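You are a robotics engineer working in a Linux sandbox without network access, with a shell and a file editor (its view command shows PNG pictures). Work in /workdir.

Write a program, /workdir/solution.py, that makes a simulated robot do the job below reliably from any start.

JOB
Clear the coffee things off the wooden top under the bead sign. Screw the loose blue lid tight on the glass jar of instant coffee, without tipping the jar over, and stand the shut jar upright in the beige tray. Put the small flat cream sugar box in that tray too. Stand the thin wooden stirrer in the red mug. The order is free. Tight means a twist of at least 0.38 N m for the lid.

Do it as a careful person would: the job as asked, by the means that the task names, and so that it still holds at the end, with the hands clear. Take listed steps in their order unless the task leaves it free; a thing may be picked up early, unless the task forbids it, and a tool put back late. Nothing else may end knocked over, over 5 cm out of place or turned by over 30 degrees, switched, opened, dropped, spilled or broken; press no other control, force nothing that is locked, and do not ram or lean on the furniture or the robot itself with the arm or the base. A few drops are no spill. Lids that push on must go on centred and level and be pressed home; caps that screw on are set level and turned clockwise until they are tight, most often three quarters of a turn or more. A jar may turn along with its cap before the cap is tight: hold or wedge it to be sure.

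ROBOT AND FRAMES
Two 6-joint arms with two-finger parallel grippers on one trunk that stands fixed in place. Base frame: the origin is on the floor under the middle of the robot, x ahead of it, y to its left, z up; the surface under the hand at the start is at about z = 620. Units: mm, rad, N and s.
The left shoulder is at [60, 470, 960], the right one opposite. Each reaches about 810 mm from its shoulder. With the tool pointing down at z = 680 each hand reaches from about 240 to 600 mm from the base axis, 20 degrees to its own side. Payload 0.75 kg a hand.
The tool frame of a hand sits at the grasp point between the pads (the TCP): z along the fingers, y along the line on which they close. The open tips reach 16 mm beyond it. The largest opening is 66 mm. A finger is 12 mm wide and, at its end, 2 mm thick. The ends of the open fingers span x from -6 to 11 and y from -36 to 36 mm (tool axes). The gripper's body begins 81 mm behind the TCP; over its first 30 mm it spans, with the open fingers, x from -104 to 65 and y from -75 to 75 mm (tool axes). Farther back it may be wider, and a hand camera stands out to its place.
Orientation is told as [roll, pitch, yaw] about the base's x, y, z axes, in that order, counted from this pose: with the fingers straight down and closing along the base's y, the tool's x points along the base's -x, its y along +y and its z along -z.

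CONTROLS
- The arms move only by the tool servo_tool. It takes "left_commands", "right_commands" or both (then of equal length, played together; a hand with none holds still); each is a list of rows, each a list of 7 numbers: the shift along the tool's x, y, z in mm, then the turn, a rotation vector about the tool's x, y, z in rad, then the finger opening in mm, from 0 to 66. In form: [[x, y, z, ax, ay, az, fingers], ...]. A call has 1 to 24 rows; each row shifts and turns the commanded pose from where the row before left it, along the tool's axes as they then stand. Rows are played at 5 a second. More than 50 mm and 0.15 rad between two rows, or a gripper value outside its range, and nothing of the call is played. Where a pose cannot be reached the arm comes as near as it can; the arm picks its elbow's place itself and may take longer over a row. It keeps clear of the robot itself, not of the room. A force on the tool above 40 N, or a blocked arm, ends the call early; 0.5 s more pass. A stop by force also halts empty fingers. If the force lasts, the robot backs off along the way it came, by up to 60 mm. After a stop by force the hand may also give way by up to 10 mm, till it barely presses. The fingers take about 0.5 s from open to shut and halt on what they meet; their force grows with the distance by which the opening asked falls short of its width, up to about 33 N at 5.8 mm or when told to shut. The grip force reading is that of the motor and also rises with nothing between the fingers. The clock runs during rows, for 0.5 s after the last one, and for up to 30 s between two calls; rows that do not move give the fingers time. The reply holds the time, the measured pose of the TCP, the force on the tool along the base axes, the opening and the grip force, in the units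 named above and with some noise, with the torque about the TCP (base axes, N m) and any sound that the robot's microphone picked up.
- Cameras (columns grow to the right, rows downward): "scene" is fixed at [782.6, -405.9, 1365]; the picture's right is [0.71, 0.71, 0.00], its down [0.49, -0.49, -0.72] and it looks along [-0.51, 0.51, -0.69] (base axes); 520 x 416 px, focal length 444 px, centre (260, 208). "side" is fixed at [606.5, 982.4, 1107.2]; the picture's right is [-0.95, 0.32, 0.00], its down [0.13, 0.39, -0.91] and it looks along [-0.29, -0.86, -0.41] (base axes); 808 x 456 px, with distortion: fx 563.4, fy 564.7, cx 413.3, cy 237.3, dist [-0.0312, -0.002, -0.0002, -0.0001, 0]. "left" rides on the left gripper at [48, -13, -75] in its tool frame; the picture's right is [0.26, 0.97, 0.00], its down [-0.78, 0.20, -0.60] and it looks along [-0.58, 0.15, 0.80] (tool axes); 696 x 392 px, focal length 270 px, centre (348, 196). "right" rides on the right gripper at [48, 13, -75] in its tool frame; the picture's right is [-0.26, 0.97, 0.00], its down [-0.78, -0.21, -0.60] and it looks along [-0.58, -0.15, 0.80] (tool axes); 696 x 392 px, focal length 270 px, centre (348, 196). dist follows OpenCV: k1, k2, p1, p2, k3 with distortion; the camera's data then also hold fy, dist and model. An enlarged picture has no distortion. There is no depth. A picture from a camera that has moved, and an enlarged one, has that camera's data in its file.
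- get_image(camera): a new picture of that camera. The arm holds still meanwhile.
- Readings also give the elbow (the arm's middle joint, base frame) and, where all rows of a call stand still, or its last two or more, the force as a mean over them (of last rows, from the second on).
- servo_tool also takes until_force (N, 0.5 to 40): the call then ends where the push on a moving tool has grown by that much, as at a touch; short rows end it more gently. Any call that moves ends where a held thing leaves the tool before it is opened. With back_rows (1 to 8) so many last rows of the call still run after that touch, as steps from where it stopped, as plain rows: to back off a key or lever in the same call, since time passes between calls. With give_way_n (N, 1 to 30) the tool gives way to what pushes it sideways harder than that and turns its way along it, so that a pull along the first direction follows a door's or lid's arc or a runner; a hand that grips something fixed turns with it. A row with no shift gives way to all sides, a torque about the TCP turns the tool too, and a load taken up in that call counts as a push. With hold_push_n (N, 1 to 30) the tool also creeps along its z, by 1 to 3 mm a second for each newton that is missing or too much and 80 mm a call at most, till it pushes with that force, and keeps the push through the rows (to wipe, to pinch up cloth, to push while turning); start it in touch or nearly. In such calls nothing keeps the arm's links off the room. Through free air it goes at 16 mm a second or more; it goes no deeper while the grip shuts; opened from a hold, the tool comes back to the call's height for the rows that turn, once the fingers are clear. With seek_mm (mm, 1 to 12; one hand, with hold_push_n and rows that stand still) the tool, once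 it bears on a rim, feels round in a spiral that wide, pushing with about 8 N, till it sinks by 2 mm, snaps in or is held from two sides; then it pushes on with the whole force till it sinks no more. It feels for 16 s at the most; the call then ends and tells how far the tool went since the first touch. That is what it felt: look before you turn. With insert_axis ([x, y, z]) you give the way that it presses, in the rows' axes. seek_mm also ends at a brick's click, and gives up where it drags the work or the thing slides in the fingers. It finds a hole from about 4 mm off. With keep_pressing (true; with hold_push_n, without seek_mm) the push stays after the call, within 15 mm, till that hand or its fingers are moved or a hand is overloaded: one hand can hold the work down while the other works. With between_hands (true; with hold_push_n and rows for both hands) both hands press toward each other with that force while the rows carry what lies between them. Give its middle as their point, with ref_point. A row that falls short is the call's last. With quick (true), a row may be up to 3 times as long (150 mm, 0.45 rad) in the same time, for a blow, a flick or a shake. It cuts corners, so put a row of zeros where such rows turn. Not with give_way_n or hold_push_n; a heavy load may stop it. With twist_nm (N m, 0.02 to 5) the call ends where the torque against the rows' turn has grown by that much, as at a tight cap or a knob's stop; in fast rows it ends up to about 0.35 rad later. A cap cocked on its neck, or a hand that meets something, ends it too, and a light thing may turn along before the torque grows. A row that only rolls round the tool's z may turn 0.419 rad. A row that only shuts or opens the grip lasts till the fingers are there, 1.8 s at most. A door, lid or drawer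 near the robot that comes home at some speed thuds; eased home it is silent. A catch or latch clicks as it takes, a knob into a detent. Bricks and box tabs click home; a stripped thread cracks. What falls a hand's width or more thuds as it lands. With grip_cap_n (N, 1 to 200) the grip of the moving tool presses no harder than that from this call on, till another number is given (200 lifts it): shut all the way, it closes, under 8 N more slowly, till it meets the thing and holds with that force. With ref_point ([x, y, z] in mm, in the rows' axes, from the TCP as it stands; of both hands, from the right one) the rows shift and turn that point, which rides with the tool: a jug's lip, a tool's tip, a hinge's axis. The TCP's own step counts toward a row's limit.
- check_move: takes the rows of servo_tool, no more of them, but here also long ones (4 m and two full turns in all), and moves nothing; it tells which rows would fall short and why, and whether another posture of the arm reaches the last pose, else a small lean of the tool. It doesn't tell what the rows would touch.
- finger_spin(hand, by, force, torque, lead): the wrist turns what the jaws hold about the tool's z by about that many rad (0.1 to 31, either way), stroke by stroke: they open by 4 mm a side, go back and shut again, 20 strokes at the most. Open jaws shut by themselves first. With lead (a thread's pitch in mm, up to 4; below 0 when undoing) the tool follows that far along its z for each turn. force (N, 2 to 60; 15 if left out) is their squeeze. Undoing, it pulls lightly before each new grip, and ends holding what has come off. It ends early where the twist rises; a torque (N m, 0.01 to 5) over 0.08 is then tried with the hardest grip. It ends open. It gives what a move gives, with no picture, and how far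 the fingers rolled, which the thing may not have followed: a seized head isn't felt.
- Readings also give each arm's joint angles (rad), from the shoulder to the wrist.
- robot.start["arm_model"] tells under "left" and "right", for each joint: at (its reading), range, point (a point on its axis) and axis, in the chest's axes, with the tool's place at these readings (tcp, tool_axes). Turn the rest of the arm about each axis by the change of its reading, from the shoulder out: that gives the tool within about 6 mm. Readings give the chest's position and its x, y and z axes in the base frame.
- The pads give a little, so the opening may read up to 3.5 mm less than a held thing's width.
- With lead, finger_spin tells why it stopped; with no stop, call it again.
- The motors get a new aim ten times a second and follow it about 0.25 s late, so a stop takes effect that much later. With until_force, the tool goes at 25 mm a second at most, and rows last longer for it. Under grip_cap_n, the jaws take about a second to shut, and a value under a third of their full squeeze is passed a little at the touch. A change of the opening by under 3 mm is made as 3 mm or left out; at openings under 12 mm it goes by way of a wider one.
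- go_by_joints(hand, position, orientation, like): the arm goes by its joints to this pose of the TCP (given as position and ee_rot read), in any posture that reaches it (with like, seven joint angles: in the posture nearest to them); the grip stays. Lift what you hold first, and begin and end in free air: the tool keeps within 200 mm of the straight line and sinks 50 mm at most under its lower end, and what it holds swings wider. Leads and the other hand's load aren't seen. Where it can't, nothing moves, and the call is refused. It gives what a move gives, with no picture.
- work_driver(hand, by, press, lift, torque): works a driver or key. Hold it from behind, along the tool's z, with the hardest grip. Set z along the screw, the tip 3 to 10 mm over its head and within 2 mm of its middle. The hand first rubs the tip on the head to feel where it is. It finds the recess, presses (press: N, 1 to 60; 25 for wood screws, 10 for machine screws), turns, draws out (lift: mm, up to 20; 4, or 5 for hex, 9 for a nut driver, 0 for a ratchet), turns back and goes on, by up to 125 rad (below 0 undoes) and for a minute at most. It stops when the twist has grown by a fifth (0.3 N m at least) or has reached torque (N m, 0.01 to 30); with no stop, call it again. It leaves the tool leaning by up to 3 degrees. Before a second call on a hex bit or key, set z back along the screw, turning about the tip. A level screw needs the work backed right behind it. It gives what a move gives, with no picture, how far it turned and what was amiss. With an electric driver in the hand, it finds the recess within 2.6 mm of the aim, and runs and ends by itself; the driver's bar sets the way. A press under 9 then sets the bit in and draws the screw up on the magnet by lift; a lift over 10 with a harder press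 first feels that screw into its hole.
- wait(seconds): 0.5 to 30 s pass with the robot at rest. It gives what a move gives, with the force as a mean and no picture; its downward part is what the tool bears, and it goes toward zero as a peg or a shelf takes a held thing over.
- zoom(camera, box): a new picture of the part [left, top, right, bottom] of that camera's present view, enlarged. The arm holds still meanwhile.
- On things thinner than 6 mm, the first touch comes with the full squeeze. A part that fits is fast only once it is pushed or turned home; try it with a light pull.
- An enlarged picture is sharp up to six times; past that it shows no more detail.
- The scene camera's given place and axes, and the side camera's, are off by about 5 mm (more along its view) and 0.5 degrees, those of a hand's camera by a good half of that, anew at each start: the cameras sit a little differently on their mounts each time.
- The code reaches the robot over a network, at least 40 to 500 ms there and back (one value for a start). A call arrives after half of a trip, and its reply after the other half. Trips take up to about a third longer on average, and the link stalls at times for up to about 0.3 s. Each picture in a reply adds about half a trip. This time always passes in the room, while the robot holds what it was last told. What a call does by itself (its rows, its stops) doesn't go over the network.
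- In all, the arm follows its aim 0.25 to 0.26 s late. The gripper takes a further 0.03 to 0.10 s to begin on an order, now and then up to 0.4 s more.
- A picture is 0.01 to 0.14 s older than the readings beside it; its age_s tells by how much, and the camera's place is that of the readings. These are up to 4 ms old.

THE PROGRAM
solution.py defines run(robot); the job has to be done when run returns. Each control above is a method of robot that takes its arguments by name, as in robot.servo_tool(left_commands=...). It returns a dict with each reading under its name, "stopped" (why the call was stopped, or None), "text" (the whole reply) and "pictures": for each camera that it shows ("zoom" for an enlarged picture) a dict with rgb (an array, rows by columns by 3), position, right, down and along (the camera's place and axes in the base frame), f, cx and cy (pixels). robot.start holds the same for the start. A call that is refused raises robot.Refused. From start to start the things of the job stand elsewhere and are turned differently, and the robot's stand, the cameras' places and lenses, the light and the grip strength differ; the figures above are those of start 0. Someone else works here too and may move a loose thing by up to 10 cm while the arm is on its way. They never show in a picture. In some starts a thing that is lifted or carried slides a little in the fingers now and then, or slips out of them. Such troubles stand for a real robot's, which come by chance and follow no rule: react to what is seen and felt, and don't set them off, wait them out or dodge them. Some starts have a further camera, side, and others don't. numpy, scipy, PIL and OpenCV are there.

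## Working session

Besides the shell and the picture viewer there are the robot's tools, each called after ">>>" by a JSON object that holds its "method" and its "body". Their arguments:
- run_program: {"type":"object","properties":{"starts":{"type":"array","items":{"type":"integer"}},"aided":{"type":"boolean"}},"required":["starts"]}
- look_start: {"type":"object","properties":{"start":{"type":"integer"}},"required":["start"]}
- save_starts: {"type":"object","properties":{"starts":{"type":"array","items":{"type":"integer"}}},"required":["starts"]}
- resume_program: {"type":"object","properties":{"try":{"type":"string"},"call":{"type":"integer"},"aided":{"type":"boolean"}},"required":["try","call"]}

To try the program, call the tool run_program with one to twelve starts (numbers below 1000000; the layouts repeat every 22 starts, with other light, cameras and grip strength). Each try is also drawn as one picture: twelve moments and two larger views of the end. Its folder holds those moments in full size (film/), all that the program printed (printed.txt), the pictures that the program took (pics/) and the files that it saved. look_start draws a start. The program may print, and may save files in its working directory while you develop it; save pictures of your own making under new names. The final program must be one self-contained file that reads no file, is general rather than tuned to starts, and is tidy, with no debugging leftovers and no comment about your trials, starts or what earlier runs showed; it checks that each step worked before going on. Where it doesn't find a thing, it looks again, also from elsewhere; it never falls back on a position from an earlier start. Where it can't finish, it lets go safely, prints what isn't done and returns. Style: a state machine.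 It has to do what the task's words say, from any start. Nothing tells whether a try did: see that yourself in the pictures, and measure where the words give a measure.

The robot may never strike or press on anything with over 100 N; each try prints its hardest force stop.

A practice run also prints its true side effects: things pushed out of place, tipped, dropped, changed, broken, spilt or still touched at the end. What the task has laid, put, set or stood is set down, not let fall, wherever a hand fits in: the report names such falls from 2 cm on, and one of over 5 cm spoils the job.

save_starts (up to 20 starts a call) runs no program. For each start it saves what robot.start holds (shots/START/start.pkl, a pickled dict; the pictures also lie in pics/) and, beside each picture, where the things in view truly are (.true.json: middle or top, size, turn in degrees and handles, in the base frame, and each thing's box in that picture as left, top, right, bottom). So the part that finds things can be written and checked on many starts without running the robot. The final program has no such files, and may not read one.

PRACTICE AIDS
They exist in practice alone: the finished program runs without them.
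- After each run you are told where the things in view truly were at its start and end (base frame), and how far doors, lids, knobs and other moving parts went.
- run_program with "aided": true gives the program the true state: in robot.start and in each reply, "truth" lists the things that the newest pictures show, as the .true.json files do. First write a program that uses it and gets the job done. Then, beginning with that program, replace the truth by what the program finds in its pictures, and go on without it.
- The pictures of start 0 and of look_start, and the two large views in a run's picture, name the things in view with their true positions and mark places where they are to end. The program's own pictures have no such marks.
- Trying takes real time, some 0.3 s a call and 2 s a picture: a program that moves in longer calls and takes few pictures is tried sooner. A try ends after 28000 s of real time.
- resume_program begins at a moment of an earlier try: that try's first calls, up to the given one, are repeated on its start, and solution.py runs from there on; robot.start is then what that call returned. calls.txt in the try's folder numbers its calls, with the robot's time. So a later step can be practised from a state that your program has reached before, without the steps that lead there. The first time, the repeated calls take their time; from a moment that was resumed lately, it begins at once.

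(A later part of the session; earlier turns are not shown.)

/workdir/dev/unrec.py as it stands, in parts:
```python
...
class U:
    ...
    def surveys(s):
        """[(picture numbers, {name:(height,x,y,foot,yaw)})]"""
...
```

>>> {"method": "run_program", "body": {"starts": [78,79,80,82,83,84,85,86,87,90,96,103]}}

```text
start 78: the program ran to its end; ended at 557 s after 423 calls; force stops 0; side effects: none; picture: runs/062_start78/film.png
truly, at the start (base frame, mm): coffee jar middle [442.0, 150.0, 701.0], turned -29.0 degrees; wooden stirrer middle [286.0, -103.0, 622.0], turned -8.0 degrees; staff mug0 top [432.0, -172.0, 626.0], turned 12.0 degrees; finished work tray top [440.0, 412.0, 622.0], turned -38.0 degrees; sugar box middle [413.0, 37.0, 626.0], turned -91.0 degrees; finished work tray middle [440.0, 412.0, 640.0], turned -38.0 degrees; lid middle [310.0, 10.0, 633.0], turned -90.0 degrees; mug middle [450.0, -168.0, 668.0], turned 12.0 degrees; star charm middle [785.0, 315.0, 853.0], turned 148.0 degrees; button middle [787.0, 377.0, 853.0], turned -105.0 degrees; star charm middle [787.0, 279.0, 853.0], turned -88.0 degrees; button middle [787.0, 411.0, 853.0], turned 131.0 degrees; round bead middle [787.0, 217.0, 860.0], turned 165.0 degrees; round bead middle [787.0, 474.0, 860.0], turned -122.0 degrees; round bead middle [787.0, 377.0, 787.0], turned -173.0 degrees; button middle [787.0, 314.0, 780.0], turned 80.0 degrees
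truly, at the end (base frame, mm): coffee jar middle [401.0, 450.0, 705.0], turned -15.0 degrees; wooden stirrer middle [434.0, -151.0, 689.0], turned 85.0 degrees; staff mug0 top [432.0, -172.0, 626.0], turned 12.0 degrees; finished work tray top [440.0, 412.0, 622.0], turned -38.0 degrees; sugar box middle [471.0, 361.0, 630.0], turned -35.0 degrees; lid middle [401.0, 450.0, 777.0], turned -171.0 degrees; mug middle [450.0, -168.0, 668.0], turned 12.0 degrees; finished work tray middle [440.0, 412.0, 640.0], turned -38.0 degrees; hopper capsule middle [649.0, -520.0, 1065.0], turned -91.0 degrees
truly, parts that move: top right small parts cabinet drawer slides from 0 (shut) to 125 (open) mm: 0 at the start, 0 to 0 on the way, 0 at the end; top third small parts cabinet drawer slides from 0 (shut) to 125 (open) mm: 0 at the start, 0 to 0 on the way, 0 at the end; top plan chest drawer slides from 0 (shut) to 613 (open) mm: 0 at the start, 0 to 0 on the way, 0 at the end; top second small parts cabinet drawer slides from 0 (shut) to 125 (open) mm: 0 at the start, 0 to 0 on the way, 0 at the end; second top right small parts cabinet drawer slides from 0 (shut) to 125 (open) mm: 0 at the start, 0 to 0 on the way, 0 at the end; capsule machine crank turns from 0 (shut) to 1110 (open) degrees: 0 at the start, 0 to 0 on the way, 0 at the end; second plan chest drawer slides from 0 (shut) to 613 (open) mm: -0 at the start, -0 to -0 on the way, -0 at the end; third plan chest drawer slides from 0 (shut) to 613 (open) mm: 0 at the start, 0 to 0 on the way, 0 at the end
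Setback: the sugar box is not where it was expected.
The job is done.

start 79: the program ran to its end; ended at 745 s after 515 calls; force stops 1, the hardest at 40 N; side effects: none; picture: runs/062_start79/film.png
truly, at the start (base frame, mm): coffee jar middle [327.0, 47.0, 701.0], turned 180.0 degrees; wooden stirrer middle [262.0, -226.0, 622.0], turned 127.0 degrees; staff mug0 top [491.0, -212.0, 626.0], turned 24.0 degrees; finished work tray top [348.0, 363.0, 622.0], turned -101.0 degrees; sugar box middle [565.0, 122.0, 626.0], turned 161.0 degrees; finished work tray middle [348.0, 363.0, 640.0], turned -101.0 degrees; lid middle [310.0, -40.0, 633.0], turned -90.0 degrees; mug middle [508.0, -204.0, 668.0], turned 24.0 degrees; star charm middle [787.0, 229.0, 853.0], turned -88.0 degrees; star charm middle [785.0, 265.0, 853.0], turned 148.0 degrees; round bead middle [787.0, 167.0, 860.0], turned 165.0 degrees; button middle [787.0, 327.0, 853.0], turned -105.0 degrees; round bead middle [787.0, 133.0, 860.0], turned -71.0 degrees; button middle [787.0, 361.0, 853.0], turned 131.0 degrees; button middle [787.0, 230.0, 780.0], turned -156.0 degrees; button middle [787.0, 264.0, 780.0], turned 80.0 degrees
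truly, at the end (base frame, mm): coffee jar middle [359.0, 421.0, 705.0], turned 110.0 degrees; wooden stirrer middle [504.0, -208.0, 691.0], turned 32.0 degrees; staff mug0 top [491.0, -212.0, 626.0], turned 24.0 degrees; finished work tray top [349.0, 366.0, 622.0], turned -100.0 degrees; sugar box middle [341.0, 314.0, 630.0], turned 65.0 degrees; lid middle [359.0, 421.0, 778.0], turned 68.0 degrees; finished work tray middle [349.0, 366.0, 640.0], turned -100.0 degrees; mug middle [508.0, -204.0, 668.0], turned 24.0 degrees
truly, parts that move: top third small parts cabinet drawer slides from 0 (shut) to 125 (open) mm: 0 at the start, 0 to 0 on the way, 0 at the end; top second small parts cabinet drawer slides from 0 (shut) to 125 (open) mm: 0 at the start, 0 to 0 on the way, 0 at the end; top left small parts cabinet drawer slides from 0 (shut) to 125 (open) mm: 0 at the start, 0 to 0 on the way, 0 at the end; second top right small parts cabinet drawer slides from 0 (shut) to 125 (open) mm: 0 at the start, 0 to 0 on the way, 0 at the end; capsule machine crank turns from 0 (shut) to 1110 (open) degrees: 0 at the start, 0 to 0 on the way, 0 at the end; top plan chest drawer slides from 0 (shut) to 613 (open) mm: 0 at the start, 0 to 0 on the way, 0 at the end; top right small parts cabinet drawer slides from 0 (shut) to 125 (open) mm: 0 at the start, 0 to 0 on the way, 0 at the end; second plan chest drawer slides from 0 (shut) to 613 (open) mm: -0 at the start, -0 to -0 on the way, -0 at the end
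Setback: the left arm was stopped: stopped in row 8 (left hand): the force on the tool passed its limit at 40 N (the readings are from after the stop); the commanded pose is now the measured one.
The job is done.

start 80: the program ran to its end; ended at 770 s after 499 calls; force stops 0; side effects: none; picture: runs/062_start80/film.png
truly, at the start (base frame, mm): coffee jar middle [309.0, 63.0, 701.0], turned 91.0 degrees; wooden stirrer middle [318.0, -144.0, 622.0], turned -36.0 degrees; staff mug0 top [453.0, -70.0, 626.0], turned -3.0 degrees; finished work tray top [328.0, 333.0, 622.0], turned 79.0 degrees; sugar box middle [547.0, 150.0, 626.0], turned 57.0 degrees; lid middle [310.0, -40.0, 633.0], turned -90.0 degrees; mug middle [472.0, -71.0, 668.0], turned -3.0 degrees; finished work tray middle [328.0, 333.0, 640.0], turned 79.0 degrees; button middle [787.0, 327.0, 853.0], turned -105.0 degrees; star charm middle [785.0, 265.0, 853.0], turned 148.0 degrees; button middle [787.0, 361.0, 853.0], turned 131.0 degrees
truly, at the end (base frame, mm): coffee jar middle [340.0, 388.0, 705.0], turned 100.0 degrees; wooden stirrer middle [458.0, -65.0, 680.0], turned 38.0 degrees; staff mug0 top [453.0, -70.0, 626.0], turned -3.0 degrees; finished work tray top [328.0, 333.0, 622.0], turned 79.0 degrees; sugar box middle [321.0, 280.0, 630.0], turned -12.0 degrees; lid middle [340.0, 388.0, 778.0], turned 68.0 degrees; finished work tray middle [328.0, 333.0, 640.0], turned 79.0 degrees; mug middle [472.0, -71.0, 668.0], turned -3.0 degrees
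truly, parts that move: top third small parts cabinet drawer slides from 0 (shut) to 125 (open) mm: 0 at the start, 0 to 0 on the way, 0 at the end; top plan chest drawer slides from 0 (shut) to 613 (open) mm: 0 at the start, 0 to 0 on the way, 0 at the end; second top second small parts cabinet drawer slides from 0 (shut) to 125 (open) mm: 0 at the start, 0 to 0 on the way, 0 at the end; top second small parts cabinet drawer slides from 0 (shut) to 125 (open) mm: 0 at the start, 0 to 0 on the way, 0 at the end; top left small parts cabinet drawer slides from 0 (shut) to 125 (open) mm: 0 at the start, 0 to 0 on the way, 0 at the end; second top right small parts cabinet drawer slides from 0 (shut) to 125 (open) mm: 0 at the start, 0 to 0 on the way, 0 at the end; second top third small parts cabinet drawer slides from 0 (shut) to 125 (open) mm: 0 at the start, 0 to 0 on the way, 0 at the end; second second right small parts cabinet drawer slides from 0 (shut) to 125 (open) mm: 0 at the start, 0 to 0 on the way, 0 at the end
Setback: the left arm was stopped: stopped in row 9 (left hand): the held thing left the tool; the commanded pose is now the measured one.
Setback: the left arm was stopped: stopped in row 6 (left hand): the held thing left the tool; the commanded pose is now the measured one.
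The job is done.

start 82: the program ran to its end; ended at 685 s after 469 calls; force stops 0; side effects: none; picture: runs/062_start82/film.png
truly, at the start (base frame, mm): coffee jar middle [305.0, 74.0, 701.0], turned -9.0 degrees; wooden stirrer middle [296.0, -305.0, 622.0], turned -46.0 degrees; staff mug0 top [498.0, -151.0, 626.0], turned 32.0 degrees; finished work tray top [392.0, 359.0, 622.0], turned 113.0 degrees; sugar box middle [459.0, 55.0, 626.0], turned 98.0 degrees; mug middle [514.0, -141.0, 668.0], turned 32.0 degrees; lid middle [310.0, -40.0, 633.0], turned -90.0 degrees; finished work tray middle [392.0, 359.0, 640.0], turned 113.0 degrees; round bead middle [787.0, 167.0, 860.0], turned 165.0 degrees; star charm middle [787.0, 229.0, 853.0], turned -88.0 degrees; star charm middle [785.0, 265.0, 853.0], turned 148.0 degrees; round bead middle [787.0, 133.0, 860.0], turned -71.0 degrees; button middle [787.0, 327.0, 853.0], turned -105.0 degrees; button middle [787.0, 230.0, 780.0], turned -156.0 degrees; star charm middle [786.0, 169.0, 780.0], turned 97.0 degrees; button middle [787.0, 264.0, 780.0], turned 80.0 degrees
truly, at the end (base frame, mm): coffee jar middle [368.0, 411.0, 705.0], turned 21.0 degrees; wooden stirrer middle [514.0, -139.0, 688.0], turned 37.0 degrees; staff mug0 top [498.0, -151.0, 626.0], turned 32.0 degrees; finished work tray top [392.0, 359.0, 622.0], turned 113.0 degrees; sugar box middle [416.0, 309.0, 630.0], turned 134.0 degrees; lid middle [368.0, 411.0, 778.0], turned 147.0 degrees; finished work tray middle [392.0, 359.0, 640.0], turned 113.0 degrees; capsule machine crank middle [580.0, -630.0, 901.0], turned to 0.0 degrees (shut 0.0, open 1110.0); mug middle [514.0, -141.0, 668.0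], turned 32.0 degrees; hopper capsule middle [649.0, -570.0, 1065.0], turned -91.0 degrees; hopper capsule middle [649.0, -620.0, 1065.0], turned -90.0 degrees
truly, parts that move: top third small parts cabinet drawer slides from 0 (shut) to 125 (open) mm: 0 at the start, 0 to 0 on the way, 0 at the end; top right small parts cabinet drawer slides from 0 (shut) to 125 (open) mm: 0 at the start, 0 to 0 on the way, 0 at the end; top second small parts cabinet drawer slides from 0 (shut) to 125 (open) mm: 0 at the start, 0 to 0 on the way, 0 at the end; second third small parts cabinet drawer slides from 0 (shut) to 125 (open) mm: 0 at the start, 0 to 0 on the way, 0 at the end; second top third small parts cabinet drawer slides from 0 (shut) to 125 (open) mm: 0 at the start, 0 to 0 on the way, 0 at the end; second top second small parts cabinet drawer slides from 0 (shut) to 125 (open) mm: 0 at the start, 0 to 0 on the way, 0 at the end; top plan chest drawer slides from 0 (shut) to 613 (open) mm: 0 at the start, 0 to 0 on the way, 0 at the end; second second second small parts cabinet drawer slides from 0 (shut) to 125 (open) mm: 0 at the start, 0 to 0 on the way, 0 at the end
Setback: the fingers missed the stirrer.
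The job is done.

start 83: the program ran to its end; ended at 684 s after 469 calls; force stops 0; side effects: none; picture: runs/062_start83/film.png
truly, at the start (base frame, mm): coffee jar middle [384.0, 48.0, 701.0], turned 95.0 degrees; wooden stirrer middle [312.0, -369.0, 622.0], turned -131.0 degrees; staff mug0 top [548.0, -280.0, 626.0], turned -71.0 degrees; finished work tray top [484.0, 267.0, 622.0], turned 114.0 degrees; sugar box middle [483.0, 47.0, 626.0], turned 119.0 degrees; mug middle [554.0, -298.0, 668.0], turned -71.0 degrees; lid middle [310.0, -90.0, 633.0], turned -90.0 degrees; finished work tray middle [484.0, 267.0, 640.0], turned 114.0 degrees; letter S bead middle [787.0, -152.0, 859.0], turned -62.0 degrees; letter T bead middle [786.0, -215.0, 859.0], turned -98.0 degrees; letter S bead middle [786.0, -118.0, 859.0], turned -98.0 degrees; letter T bead middle [786.0, -249.0, 859.0], turned -62.0 degrees; letter M bead middle [786.0, -152.0, 786.0], turned -62.0 degrees; letter N bead middle [787.0, -216.0, 786.0], turned -98.0 degrees; letter R bead middle [786.0, -55.0, 859.0], turned -62.0 degrees; letter M bead middle [786.0, -119.0, 786.0], turned -98.0 degrees
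truly, at the end (base frame, mm): coffee jar middle [463.0, 317.0, 705.0], turned 109.0 degrees; wooden stirrer middle [568.0, -275.0, 688.0], turned -166.0 degrees; staff mug0 top [548.0, -280.0, 626.0], turned -71.0 degrees; finished work tray top [484.0, 267.0, 622.0], turned 114.0 degrees; sugar box middle [522.0, 221.0, 630.0], turned -121.0 degrees; lid middle [463.0, 317.0, 777.0], turned -112.0 degrees; mug middle [554.0, -298.0, 668.0], turned -71.0 degrees; finished work tray middle [484.0, 267.0, 640.0], turned 114.0 degrees; capsule machine crank middle [580.0, -680.0, 901.0], turned to 0.0 degrees (shut 0.0, open 1110.0)
truly, parts that move: top third small parts cabinet drawer slides from 0 (shut) to 125 (open) mm: 0 at the start, 0 to 0 on the way, 0 at the end; top second small parts cabinet drawer slides from 0 (shut) to 125 (open) mm: 0 at the start, 0 to 0 on the way, 0 at the end; top right small parts cabinet drawer slides from 0 (shut) to 125 (open) mm: 0 at the start, 0 to 0 on the way, 0 at the end; top left small parts cabinet drawer slides from 0 (shut) to 125 (open) mm: 0 at the start, 0 to 0 on the way, 0 at the end; second left small parts cabinet drawer slides from 0 (shut) to 125 (open) mm: 0 at the start, 0 to 0 on the way, 0 at the end; second second small parts cabinet drawer slides from 0 (shut) to 125 (open) mm: 0 at the start, 0 to 0 on the way, 0 at the end; second top right small parts cabinet drawer slides from 0 (shut) to 125 (open) mm: 0 at the start, 0 to 0 on the way, 0 at the end; capsule machine crank turns from 0 (shut) to 1110 (open) degrees: 0 at the start, 0 to 0 on the way, 0 at the end
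The job is done.

start 84: the program ran to its end; ended at 596 s after 451 calls; force stops 0; side effects: none; picture: runs/062_start84/film.png
truly, at the start (base frame, mm): coffee jar middle [295.0, 160.0, 701.0], turned 143.0 degrees; wooden stirrer middle [308.0, -202.0, 622.0], turned 38.0 degrees; staff mug0 top [511.0, -132.0, 626.0], turned 41.0 degrees; finished work tray top [461.0, 377.0, 622.0], turned -161.0 degrees; sugar box middle [464.0, 41.0, 626.0], turned -60.0 degrees; finished work tray middle [461.0, 377.0, 640.0], turned -161.0 degrees; lid middle [310.0, 10.0, 633.0], turned -90.0 degrees; star charm middle [787.0, 279.0, 853.0], turned -88.0 degrees; star charm middle [785.0, 315.0, 853.0], turned 148.0 degrees; round bead middle [787.0, 217.0, 860.0], turned 165.0 degrees; button middle [787.0, 377.0, 853.0], turned -105.0 degrees; round bead middle [787.0, 183.0, 860.0], turned -71.0 degrees; button middle [787.0, 411.0, 853.0], turned 131.0 degrees; button middle [787.0, 280.0, 780.0], turned -156.0 degrees; button middle [787.0, 314.0, 780.0], turned 80.0 degrees; star charm middle [818.0, 280.0, 853.0], turned 179.0 degrees
truly, at the end (base frame, mm): coffee jar middle [411.0, 360.0, 705.0], turned 165.0 degrees; wooden stirrer middle [527.0, -120.0, 689.0], turned 37.0 degrees; staff mug0 top [511.0, -132.0, 626.0], turned 41.0 degrees; finished work tray top [461.0, 377.0, 622.0], turned -161.0 degrees; sugar box middle [515.0, 396.0, 630.0], turned -31.0 degrees; lid middle [411.0, 360.0, 777.0], turned 115.0 degrees; capsule machine crank middle [580.0, -580.0, 901.0], turned to 0.0 degrees (shut 0.0, open 1110.0); finished work tray middle [461.0, 377.0, 640.0], turned -161.0 degrees; mug middle [525.0, -120.0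, 668.0], turned 41.0 degrees
truly, parts that move: capsule machine crank turns from 0 (shut) to 1110 (open) degrees: 0 at the start, 0 to 0 on the way, 0 at the end; top right small parts cabinet drawer slides from 0 (shut) to 125 (open) mm: 0 at the start, 0 to 0 on the way, 0 at the end; top third small parts cabinet drawer slides from 0 (shut) to 125 (open) mm: 0 at the start, 0 to 0 on the way, 0 at the end; top plan chest drawer slides from 0 (shut) to 613 (open) mm: 0 at the start, 0 to 0 on the way, 0 at the end; second top third small parts cabinet drawer slides from 0 (shut) to 125 (open) mm: 0 at the start, 0 to 0 on the way, 0 at the end; top second small parts cabinet drawer slides from 0 (shut) to 125 (open) mm: 0 at the start, 0 to 0 on the way, 0 at the end; top left small parts cabinet drawer slides from 0 (shut) to 125 (open) mm: 0 at the start, 0 to 0 on the way, 0 at the end; second top right small parts cabinet drawer slides from 0 (shut) to 125 (open) mm: 0 at the start, 0 to 0 on the way, 0 at the end
Setback: the right arm was stopped: stopped in row 8 (right hand): the held thing left the tool; the commanded pose is now the measured one.
Setback: the stirrer has been moved.
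The job is done.

start 85: the program ran to its end; ended at 645 s after 464 calls; force stops 0; side effects: none; picture: runs/062_start85/film.png
truly, at the start (base frame, mm): coffee jar middle [339.0, 109.0, 701.0], turned 173.0 degrees; wooden stirrer middle [361.0, -231.0, 622.0], turned -167.0 degrees; staff mug0 top [552.0, -118.0, 626.0], turned 87.0 degrees; finished work tray top [596.0, 385.0, 622.0], turned -149.0 degrees; sugar box middle [512.0, 80.0, 626.0], turned 41.0 degrees; mug middle [553.0, -99.0, 668.0], turned 87.0 degrees; lid middle [360.0, 10.0, 633.0], turned -90.0 degrees; finished work tray middle [596.0, 385.0, 640.0], turned -149.0 degrees; star charm middle [837.0, 279.0, 853.0], turned -88.0 degrees; round bead middle [837.0, 217.0, 860.0], turned 165.0 degrees; star charm middle [835.0, 315.0, 853.0], turned 148.0 degrees; round bead middle [836.0, 184.0, 860.0], turned -71.0 degrees; letter T bead middle [836.0, -115.0, 859.0], turned -98.0 degrees; letter T bead middle [836.0, -149.0, 859.0], turned -62.0 degrees
truly, at the end (base frame, mm): coffee jar middle [640.0, 427.0, 705.0], turned -157.0 degrees; wooden stirrer middle [572.0, -110.0, 687.0], turned -147.0 degrees; staff mug0 top [552.0, -118.0, 626.0], turned 87.0 degrees; finished work tray top [594.0, 385.0, 622.0], turned -150.0 degrees; sugar box middle [549.0, 359.0, 630.0], turned 99.0 degrees; lid middle [640.0, 427.0, 777.0], turned 127.0 degrees; mug middle [553.0, -99.0, 668.0], turned 87.0 degrees; finished work tray middle [594.0, 385.0, 640.0], turned -150.0 degrees
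truly, parts that move: top right small parts cabinet drawer slides from 0 (shut) to 125 (open) mm: 0 at the start, 0 to 0 on the way, 0 at the end; top third small parts cabinet drawer slides from 0 (shut) to 125 (open) mm: 0 at the start, 0 to 0 on the way, 0 at the end; top plan chest drawer slides from 0 (shut) to 613 (open) mm: 0 at the start, 0 to 0 on the way, 0 at the end; top second small parts cabinet drawer slides from 0 (shut) to 125 (open) mm: 0 at the start, 0 to 0 on the way, 0 at the end; second top right small parts cabinet drawer slides from 0 (shut) to 125 (open) mm: 0 at the start, 0 to 0 on the way, 0 at the end; capsule machine crank turns from 0 (shut) to 1110 (open) degrees: 0 at the start, 0 to 0 on the way, 0 at the end; second plan chest drawer slides from 0 (shut) to 613 (open) mm: -0 at the start, -0 to -0 on the way, -0 at the end; third plan chest drawer slides from 0 (shut) to 613 (open) mm: 0 at the start, 0 to 0 on the way, 0 at the end
Setback: the sugar box is not where it was expected.
The job is done.

start 86: the program ran to its end; ended at 620 s after 452 calls; force stops 0; side effects: none; picture: runs/062_start86/film.png
truly, at the start (base frame, mm): coffee jar middle [272.0, 99.0, 701.0], turned 90.0 degrees; wooden stirrer middle [328.0, -333.0, 622.0], turned -34.0 degrees; staff mug0 top [587.0, -113.0, 626.0], turned 113.0 degrees; finished work tray top [420.0, 418.0, 622.0], turned 152.0 degrees; sugar box middle [453.0, 112.0, 626.0], turned 111.0 degrees; lid middle [310.0, -40.0, 633.0], turned -90.0 degrees; finished work tray middle [420.0, 418.0, 640.0], turned 152.0 degrees; mug middle [580.0, -96.0, 668.0], turned 113.0 degrees; star charm middle [787.0, 229.0, 853.0], turned -88.0 degrees; round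 bead middle [787.0, 167.0, 860.0], turned 165.0 degrees
truly, at the end (base frame, mm): coffee jar middle [369.0, 446.0, 705.0], turned 150.0 degrees; wooden stirrer middle [601.0, -100.0, 689.0], turned 36.0 degrees; staff mug0 top [587.0, -113.0, 626.0], turned 113.0 degrees; finished work tray top [420.0, 418.0, 622.0], turned 152.0 degrees; sugar box middle [472.0, 394.0, 630.0], turned 126.0 degrees; lid middle [369.0, 446.0, 778.0], turned 71.0 degrees; finished work tray middle [420.0, 418.0, 640.0], turned 152.0 degrees; capsule machine crank middle [580.0, -630.0, 901.0], turned to 0.0 degrees (shut 0.0, open 1110.0); hopper capsule middle [649.0, -569.0, 1065.0], turned -91.0 degrees; mug middle [580.0, -96.0, 668.0], turned 113.0 degrees; hopper capsule middle [700.0, -569.0, 1065.0], turned -90.0 degrees
truly, parts that move: top third small parts cabinet drawer slides from 0 (shut) to 125 (open) mm: 0 at the start, 0 to 0 on the way, 0 at the end; top right small parts cabinet drawer slides from 0 (shut) to 125 (open) mm: 0 at the start, 0 to 0 on the way, 0 at the end; top second small parts cabinet drawer slides from 0 (shut) to 125 (open) mm: 0 at the start, 0 to 0 on the way, 0 at the end; second third small parts cabinet drawer slides from 0 (shut) to 125 (open) mm: 0 at the start, 0 to 0 on the way, 0 at the end; second top third small parts cabinet drawer slides from 0 (shut) to 125 (open) mm: 0 at the start, 0 to 0 on the way, 0 at the end; second top second small parts cabinet drawer slides from 0 (shut) to 125 (open) mm: 0 at the start, 0 to 0 on the way, 0 at the end; top plan chest drawer slides from 0 (shut) to 613 (open) mm: 0 at the start, 0 to 0 on the way, 0 at the end; second second second small parts cabinet drawer slides from 0 (shut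) to 125 (open) mm: 0 at the start, 0 to 0 on the way, 0 at the end
Setback: the sugar box is not where it was expected.
The job is done.

start 87: the program ran to its end; ended at 642 s after 468 calls; force stops 0; side effects: none; picture: runs/062_start87/film.png
truly, at the start (base frame, mm): coffee jar middle [488.0, 51.0, 701.0], turned 130.0 degrees; wooden stirrer middle [311.0, -342.0, 622.0], turned -94.0 degrees; finished work tray top [492.0, 336.0, 622.0], turned -35.0 degrees; sugar box middle [451.0, -56.0, 626.0], turned 157.0 degrees; finished work tray middle [492.0, 336.0, 640.0], turned -35.0 degrees; mug middle [492.0, -155.0, 668.0], turned 170.0 degrees; lid middle [310.0, -90.0, 633.0], turned -90.0 degrees; button middle [787.0, 277.0, 853.0], turned -105.0 degrees; star charm middle [785.0, 215.0, 853.0], turned 148.0 degrees; button middle [787.0, 311.0, 853.0], turned 131.0 degrees; star charm middle [787.0, 179.0, 853.0], turned -88.0 degrees; round bead middle [787.0, 374.0, 860.0], turned -122.0 degrees; round bead middle [787.0, 277.0, 787.0], turned -173.0 degrees; round bead middle [787.0, 311.0, 787.0], turned 63.0 degrees; round bead middle [787.0, 117.0, 860.0], turned 165.0 degrees; button middle [787.0, 214.0, 780.0], turned 80.0 degrees
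truly, at the end (base frame, mm): coffee jar middle [445.0, 366.0, 705.0], turned 113.0 degrees; wooden stirrer middle [530.0, -145.0, 688.0], turned -150.0 degrees; finished work tray top [492.0, 336.0, 622.0], turned -35.0 degrees; sugar box middle [539.0, 304.0, 630.0], turned 0.0 degrees; lid middle [445.0, 366.0, 777.0], turned -106.0 degrees; mug middle [492.0, -155.0, 668.0], turned 170.0 degrees; finished work tray middle [492.0, 336.0, 640.0], turned -35.0 degrees; capsule machine crank middle [580.0, -680.0, 901.0], turned to 0.0 degrees (shut 0.0, open 1110.0)
truly, parts that move: top third small parts cabinet drawer slides from 0 (shut) to 125 (open) mm: 0 at the start, 0 to 0 on the way, 0 at the end; top plan chest drawer slides from 0 (shut) to 613 (open) mm: 0 at the start, 0 to 0 on the way, 0 at the end; second top second small parts cabinet drawer slides from 0 (shut) to 125 (open) mm: 0 at the start, 0 to 0 on the way, 0 at the end; second top left small parts cabinet drawer slides from 0 (shut) to 125 (open) mm: 0 at the start, 0 to 0 on the way, 0 at the end; top left small parts cabinet drawer slides from 0 (shut) to 125 (open) mm: 0 at the start, 0 to 0 on the way, 0 at the end; top second small parts cabinet drawer slides from 0 (shut) to 125 (open) mm: 0 at the start, 0 to 0 on the way, 0 at the end; second top right small parts cabinet drawer slides from 0 (shut) to 125 (open) mm: 0 at the start, 0 to 0 on the way, 0 at the end; second top third small parts cabinet drawer slides from 0 (shut) to 125 (open) mm: 0 at the start, 0 to 0 on the way, 0 at the end
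The job is done.

start 90: the program ran to its end; ended at 606 s after 417 calls; force stops 0; side effects: none; picture: runs/062_start90/film.png
truly, at the start (base frame, mm): coffee jar middle [358.0, 73.0, 701.0], turned 113.0 degrees; wooden stirrer middle [415.0, -317.0, 622.0], turned 93.0 degrees; staff mug0 top [574.0, -128.0, 626.0], turned -93.0 degrees; finished work tray top [454.0, 354.0, 622.0], turned -40.0 degrees; sugar box middle [516.0, 97.0, 626.0], turned 170.0 degrees; finished work tray middle [454.0, 354.0, 640.0], turned -40.0 degrees; lid middle [360.0, -90.0, 633.0], turned -90.0 degrees; mug middle [573.0, -147.0, 668.0], turned -93.0 degrees
truly, at the end (base frame, mm): coffee jar middle [413.0, 391.0, 705.0], turned 109.0 degrees; wooden stirrer middle [596.0, -121.0, 688.0], turned 19.0 degrees; staff mug0 top [574.0, -128.0, 626.0], turned -93.0 degrees; finished work tray top [454.0, 354.0, 622.0], turned -40.0 degrees; sugar box middle [495.0, 321.0, 630.0], turned -136.0 degrees; lid middle [413.0, 391.0, 778.0], turned 44.0 degrees; finished work tray middle [454.0, 354.0, 640.0], turned -40.0 degrees; mug middle [573.0, -147.0, 668.0], turned -93.0 degrees
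truly, parts that move: second top second small parts cabinet drawer slides from 0 (shut) to 125 (open) mm: 0 at the start, 0 to 0 on the way, 0 at the end; second top third small parts cabinet drawer slides from 0 (shut) to 125 (open) mm: 0 at the start, 0 to 0 on the way, 0 at the end; top plan chest drawer slides from 0 (shut) to 613 (open) mm: 0 at the start, 0 to 0 on the way, 0 at the end; top left small parts cabinet drawer slides from 0 (shut) to 125 (open) mm: 0 at the start, 0 to 0 on the way, 0 at the end; capsule machine crank turns from 0 (shut) to 1110 (open) degrees: 0 at the start, 0 to 0 on the way, 0 at the end; second top right small parts cabinet drawer slides from 0 (shut) to 125 (open) mm: 0 at the start, 0 to 0 on the way, 0 at the end; second plan chest drawer slides from 0 (shut) to 613 (open) mm: -0 at the start, -0 to -0 on the way, -0 at the end; third plan chest drawer slides from 0 (shut) to 613 (open) mm: 0 at the start, 0 to 0 on the way, 0 at the end
The job is done.

start 96: the program ran to its end; ended at 706 s after 450 calls; force stops 0; side effects: none; picture: runs/062_start96/film.png
truly, at the start (base frame, mm): coffee jar middle [335.0, 101.0, 701.0], turned 24.0 degrees; wooden stirrer middle [317.0, -241.0, 622.0], turned -18.0 degrees; staff mug0 top [443.0, -109.0, 626.0], turned -177.0 degrees; finished work tray top [363.0, 309.0, 622.0], turned -176.0 degrees; sugar box middle [606.0, 177.0, 626.0], turned 5.0 degrees; mug middle [424.0, -110.0, 668.0], turned -177.0 degrees; finished work tray middle [363.0, 309.0, 640.0], turned -176.0 degrees; lid middle [310.0, -40.0, 633.0], turned -90.0 degrees; star charm middle [785.0, 265.0, 853.0], turned 148.0 degrees; star charm middle [787.0, 229.0, 853.0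], turned -88.0 degrees; button middle [786.0, 327.0, 853.0], turned -105.0 degrees; round bead middle [787.0, 167.0, 860.0], turned 165.0 degrees; button middle [786.0, 361.0, 853.0], turned 131.0 degrees; round bead middle [786.0, 134.0, 860.0], turned -71.0 degrees; button middle [786.0, 264.0, 780.0], turned 80.0 degrees; button middle [786.0, 230.0, 780.0], turned -156.0 degrees
truly, at the end (base frame, mm): coffee jar middle [307.0, 307.0, 705.0], turned 25.0 degrees; wooden stirrer middle [458.0, -96.0, 688.0], turned 39.0 degrees; staff mug0 top [443.0, -109.0, 626.0], turned -177.0 degrees; finished work tray top [363.0, 309.0, 622.0], turned -176.0 degrees; sugar box middle [421.0, 311.0, 630.0], turned 20.0 degrees; lid middle [307.0, 307.0, 777.0], turned 164.0 degrees; finished work tray middle [363.0, 309.0, 640.0], turned -176.0 degrees; mug middle [424.0, -110.0, 668.0], turned -177.0 degrees; capsule machine crank middle [580.0, -630.0, 901.0], turned to 0.0 degrees (shut 0.0, open 1110.0); hopper capsule middle [649.0, -569.0, 1065.0], turned -91.0 degrees
truly, parts that move: top third small parts cabinet drawer slides from 0 (shut) to 125 (open) mm: 0 at the start, 0 to 0 on the way, 0 at the end; top plan chest drawer slides from 0 (shut) to 613 (open) mm: 0 at the start, 0 to 0 on the way, 0 at the end; second top second small parts cabinet drawer slides from 0 (shut) to 125 (open) mm: 0 at the start, 0 to 0 on the way, 0 at the end; second top third small parts cabinet drawer slides from 0 (shut) to 125 (open) mm: 0 at the start, 0 to 0 on the way, 0 at the end; capsule machine crank turns from 0 (shut) to 1110 (open) degrees: 0 at the start, 0 to 0 on the way, 0 at the end; top second small parts cabinet drawer slides from 0 (shut) to 125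 (open) mm: 0 at the start, 0 to 0 on the way, 0 at the end; top left small parts cabinet drawer slides from 0 (shut) to 125 (open) mm: 0 at the start, 0 to 0 on the way, 0 at the end; second top right small parts cabinet drawer slides from 0 (shut) to 125 (open) mm: 0 at the start, 0 to 0 on the way, 0 at the end
Setback: the sugar box is not where it was expected.
The job is done.

start 103: the program ran to its end; ended at 673 s after 497 calls; force stops 0; side effects: none; picture: runs/062_start103/film.png
truly, at the start (base frame, mm): coffee jar middle [338.0, 171.0, 701.0], turned -80.0 degrees; wooden stirrer middle [304.0, -173.0, 622.0], turned -4.0 degrees; staff mug0 top [512.0, 64.0, 626.0], turned -155.0 degrees; finished work tray top [432.0, 394.0, 622.0], turned -137.0 degrees; sugar box middle [594.0, 161.0, 626.0], turned 112.0 degrees; lid middle [310.0, 60.0, 633.0], turned -90.0 degrees; finished work tray middle [432.0, 394.0, 640.0], turned -137.0 degrees; mug middle [495.0, 56.0, 668.0], turned -155.0 degrees; star charm middle [785.0, 365.0, 853.0], turned 148.0 degrees; star charm middle [787.0, 329.0, 853.0], turned -88.0 degrees; button middle [787.0, 427.0, 853.0], turned -105.0 degrees; button middle [787.0, 461.0, 853.0], turned 131.0 degrees; round bead middle [787.0, 267.0, 860.0], turned 165.0 degrees; button middle [787.0, 364.0, 780.0], turned 80.0 degrees; round bead middle [787.0, 427.0, 787.0], turned -173.0 degrees; round bead middle [787.0, 233.0, 860.0], turned -71.0 degrees
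truly, at the end (base frame, mm): coffee jar middle [472.0, 437.0, 705.0], turned -57.0 degrees; wooden stirrer middle [532.0, 72.0, 687.0], turned 23.0 degrees; staff mug0 top [512.0, 64.0, 626.0], turned -155.0 degrees; finished work tray top [432.0, 394.0, 622.0], turned -137.0 degrees; sugar box middle [394.0, 354.0, 630.0], turned -179.0 degrees; lid middle [472.0, 437.0, 777.0], turned 148.0 degrees; capsule machine crank middle [580.0, -530.0, 901.0], turned to 0.0 degrees (shut 0.0, open 1110.0); finished work tray middle [432.0, 394.0, 640.0], turned -137.0 degrees; hopper capsule middle [649.0, -470.0, 1065.0], turned -91.0 degrees; hopper capsule middle [649.0, -520.0, 1065.0], turned -90.0 degrees; hopper capsule middle [700.0, -470.0, 1065.0], turned -90.0 degrees; hopper capsule middle [649.0, -570.0, 1065.0], turned -89.0 degrees; hopper capsule middle [649.0, -620.0, 1065.0], turned -91.0 degrees
truly, parts that move: capsule machine crank turns from 0 (shut) to 1110 (open) degrees: 0 at the start, 0 to 0 on the way, 0 at the end; top plan chest drawer slides from 0 (shut) to 613 (open) mm: 0 at the start, 0 to 0 on the way, 0 at the end; second top third small parts cabinet drawer slides from 0 (shut) to 125 (open) mm: 0 at the start, 0 to 0 on the way, 0 at the end; second plan chest drawer slides from 0 (shut) to 613 (open) mm: -0 at the start, -0 to -0 on the way, -0 at the end; third plan chest drawer slides from 0 (shut) to 613 (open) mm: 0 at the start, 0 to 0 on the way, 0 at the end; second top right small parts cabinet drawer slides from 0 (shut) to 125 (open) mm: 0 at the start, 0 to 0 on the way, 0 at the end; second top second small parts cabinet drawer slides from 0 (shut) to 125 (open) mm: 0 at the start, 0 to 0 on the way, 0 at the end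; second top left small parts cabinet drawer slides from 0 (shut) to 125 (open) mm: 0 at the start, 0 to 0 on the way, 0 at the end
Setback: the stirrer is not where it was expected.
The job is done.
```

```bash
cd /workdir; cat > dev/t_surv.py <<'E'
from unrec import *
for run in sys.argv[1:]:
    print(run)
    for g,T in U(run).surveys():
        print(' ',g[0],len(g),' | '.join(f"{k[:8]} h{v[0]:.0f} ({v[1]:.0f},{v[2]:.0f},{v[3]:.0f})" for k,v in T.items() if k not in('handle',)))
E
cd dev; python3 t_surv.py 062_start79 062_start80 062_start84 2>&1 | cut -c1-220
```

```text
062_start79
  5 16 tray h40 (349,366,620) | mug h95 (492,-211,620) | jar h163 (330,52,620) | lid h26 (310,-37,620) | sugar bo h12 (565,124,620) | stirrer h4 (262,-224,620)
  82 8 tray h40 (349,366,620) | mug h95 (492,-212,620) | jar h163 (327,49,620) | lid h26 (310,-37,620) | sugar bo h12 (339,314,624) | stirrer h4 (261,-224,620)
  141 8 tray h40 (349,365,620) | mug h95 (492,-212,620) | jar h163 (377,112,620) | lid h26 (310,-38,620) | sugar bo h12 (339,314,624) | stirrer h4 (261,-224,620)
  196 8 tray h40 (349,366,620) | mug h95 (492,-212,620) | jar h163 (377,112,620) | lid h26 (307,11,620) | sugar bo h12 (339,314,624) | stirrer h4 (262,-224,620)
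  262 8 tray h40 (349,366,620) | mug h95 (492,-212,620) | jar h167 (374,116,620) | sugar bo h12 (339,314,624) | stirrer h4 (261,-224,620)
  336 8 tray h40 (349,366,620) | mug h95 (492,-212,620) | jar h167 (371,114,620) | sugar bo h12 (339,314,624) | stirrer h4 (261,-224,620)
  387 8 tray h40 (350,368,620) | mug h95 (492,-211,620) | jar h163 (348,70,620) | sugar bo h12 (341,317,624) | stirrer h4 (261,-224,620)
  440 8 tray h40 (350,368,620) | mug h95 (492,-212,620) | jar h167 (356,104,620) | sugar bo h12 (341,317,624) | stirrer h4 (261,-223,620)
  493 8 tray h40 (350,368,620) | mug h95 (492,-212,620) | jar h167 (359,422,624) | sugar bo h12 (341,317,624) | stirrer h4 (261,-224,620)
  547 8 tray h40 (350,368,620) | mug h95 (492,-212,620) | jar h167 (359,422,624) | sugar bo h12 (341,317,624) | stirrer h4 (492,-212,626)
062_start80
  5 16 tray h40 (324,336,620) | mug h95 (456,-64,620) | jar h163 (307,66,620) | lid h26 (310,-37,620) | sugar bo h12 (545,155,620) | stirrer h4 (320,-142,620)
  83 8 tray h40 (324,336,620) | mug h95 (455,-64,620) | jar h163 (308,67,620) | lid h26 (310,-37,620) | sugar bo h12 (317,283,624) | stirrer h4 (319,-141,620)
  142 8 tray h40 (324,336,620) | mug h95 (455,-64,620) | jar h163 (378,114,620) | lid h26 (310,-37,620) | sugar bo h12 (317,283,624) | stirrer h4 (320,-141,620)
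  204 8 tray h40 (324,336,620) | mug h95 (455,-64,620) | jar h163 (378,114,620) | lid h26 (308,6,620) | sugar bo h12 (317,283,624) | stirrer h4 (320,-141,620)
  267 8 tray h40 (324,336,620) | mug h95 (454,-64,620) | jar h167 (370,136,620) | sugar bo h12 (317,283,624) | stirrer h4 (320,-141,620)
  337 8 tray h40 (324,336,620) | mug h95 (454,-64,620) | jar h167 (370,134,620) | sugar bo h12 (317,283,624) | stirrer h4 (320,-142,620)
  382 8 tray h40 (324,336,620) | mug h95 (455,-64,620) | jar h167 (368,136,620) | sugar bo h12 (317,283,624) | stirrer h4 (320,-141,620)
  427 8 tray h40 (324,336,620) | mug h95 (455,-64,620) | jar h167 (370,142,620) | sugar bo h12 (317,283,624) | stirrer h4 (320,-142,620)
  480 8 tray h40 (324,336,620) | mug h95 (454,-64,620) | jar h167 (335,390,624) | sugar bo h12 (317,283,624) | stirrer h4 (320,-141,620)
  532 8 tray h40 (324,336,620) | mug h95 (454,-64,620) | jar h167 (335,390,624) | sugar bo h12 (317,283,624) | stirrer h4 (454,-64,626)
062_start84
  5 16 tray h40 (462,375,620) | mug h95 (512,-133,620) | jar h163 (295,159,620) | lid h26 (309,9,620) | sugar bo h12 (463,40,620) | stirrer h4 (307,-203,620)
  83 8 tray h40 (462,375,620) | mug h95 (512,-134,620) | jar h163 (294,159,620) | lid h26 (310,9,620) | sugar bo h12 (515,394,624) | stirrer h4 (307,-203,620)
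  141 8 tray h40 (461,375,620) | mug h95 (512,-134,620) | jar h163 (377,113,620) | lid h26 (310,9,620) | sugar bo h12 (515,394,624) | stirrer h4 (307,-203,620)
  210 8 tray h40 (462,375,620) | mug h95 (512,-134,620) | jar h167 (376,116,620) | sugar bo h12 (515,394,624) | stirrer h4 (307,-202,620)
  287 8 tray h40 (462,376,620) | mug h95 (512,-134,620) | jar h167 (373,98,620) | sugar bo h12 (515,394,624) | stirrer h4 (307,-203,620)
  342 8 tray h40 (461,375,620) | mug h95 (513,-133,620) | jar h167 (410,357,624) | sugar bo h12 (515,394,624) | stirrer h4 (307,-203,620)
  385 8 tray h40 (461,375,620) | mug h95 (512,-134,620) | jar h167 (410,357,624) | sugar bo h12 (515,394,624) | stirrer h4 (333,-169,620)
  425 8 tray h40 (462,375,620) | mug h95 (512,-134,620) | jar h167 (411,357,624) | sugar bo h12 (515,394,624) | stirrer h4 (333,-168,620)
  479 8 tray h40 (462,375,620) | mug h95 (512,-134,620) | jar h167 (411,357,624) | sugar bo h12 (515,394,624) | stirrer h4 (512,-134,626)
```

View /workdir/runs/062_start80/film.png

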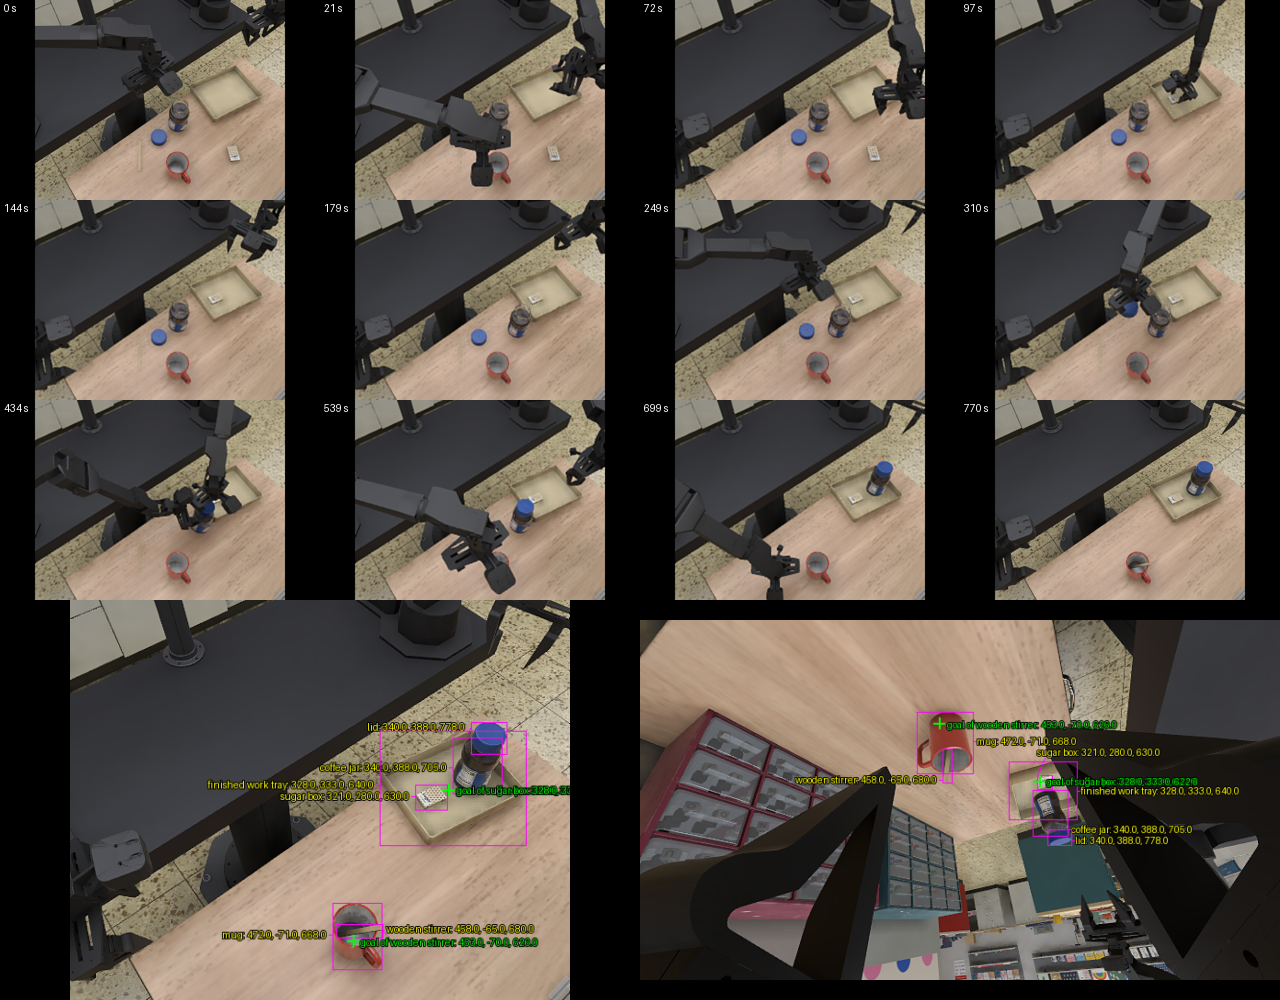

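```bash
cd /workdir; ls runs/062_start79/pics | grep png | awk -F_ '$1>340 && $1<445' | tr '\n' ' '; sed -n 318,350p runs/062_start79/calls.txt | tr '\n' ';'; cat dev/lows.py; cat dev/mont.py
```

```text
341_right.png 344_left.png 345_right.png 349_left.png 350_right.png 357_left.png 358_right.png 360_left.png 362_left.png 372_left.png 387_left.png 388_right.png 391_left.png 392_right.png 395_left.png 396_right.png 399_left.png 400_right.png 408_left.png 409_right.png 411_left.png 413_left.png 423_left.png 424_right.png 427_left.png 428_right.png 440_left.png 441_right.png 318 464.5 s get_image;319 465.8 s servo_tool;320 466.0 s get_image;321 467.8 s servo_tool;322 468.0 s get_image;323 469.4 s servo_tool;324 470.6 s servo_tool;325 471.7 s servo_tool;326 472.8 s servo_tool;327 474.6 s servo_tool;328 476.1 s servo_tool;329 478.6 s servo_tool;330 479.8 s servo_tool;331 480.0 s get_image;332 482.4 s servo_tool;333 483.7 s servo_tool;334 484.7 s go_by_joints;335 486.2 s servo_tool;336 488.1 s servo_tool;337 489.5 s servo_tool;338 490.4 s servo_tool;339 492.4 s go_by_joints;340 494.2 s servo_tool;341 496.5 s go_by_joints;342 497.7 s servo_tool;343 500.0 s go_by_joints;344 501.2 s servo_tool;345 501.4 s get_image;346 501.7 s get_image;347 503.6 s servo_tool;348 505.5 s servo_tool;349 505.7 s get_image;350 506.1 s get_image;"""lows.py RUN [n0 n1] [zmax] -> t.png: the pictures taken from low down"""
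import sys,glob,json,cv2,numpy as np,os
run=sys.argv[1]; n0,n1=(int(sys.argv[2]),int(sys.argv[3])) if len(sys.argv)>3 else (0,9999); zmax=float(sys.argv[4]) if len(sys.argv)>4 else 900
ims=[]
for f in sorted(glob.glob(f'/workdir/runs/{run}/pics/*.json')):
    n=int(os.path.basename(f).split('_')[0]); d=json.load(open(f))
    if n0<=n<=n1 and d['position'][2]<zmax:
        im=cv2.resize(cv2.imread(f[:-4]+'png'),(348,196),interpolation=cv2.INTER_AREA)
        cv2.putText(im,os.path.basename(f)[:-5]+' '+str(np.round(d['position']).astype(int)),(3,190),0,.45,(0,255,255),1); ims.append(im)
print(len(ims)); ims=ims[:24]; ims+=[np.zeros_like(ims[0])]*(-len(ims)%4)
cv2.imwrite('/workdir/dev/t.png',np.vstack([np.hstack(ims[i:i+4]) for i in range(0,len(ims),4)]))
import sys,glob
from PIL import Image, ImageDraw
# usage: mont.py out cols width files...
out,cols,w=sys.argv[1],int(sys.argv[2]),int(sys.argv[3]); fs=sys.argv[4:]
if not fs: Image.new('RGB',(8,8)).save(out); print('no pictures'); sys.exit()
ims=[Image.open(f).convert('RGB') for f in fs]; ims=[i.resize((w,int(i.height*w/i.width)),Image.LANCZOS) for i in ims]
rows=[ims[i:i+cols] for i in range(0,len(ims),cols)]
M=Image.new('RGB',(w*cols,sum(max(i.height for i in r) for r in rows))); y=0; k=0
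for r in rows:
    for j,i in enumerate(r):
        ImageDraw.Draw(i).text((3,3),'/'.join(fs[k].split('/')[-3::2]),fill=(255,255,0)); M.paste(i,(j*w,y)); k+=1
    y+=max(i.height for i in r)
M.save(out)
```

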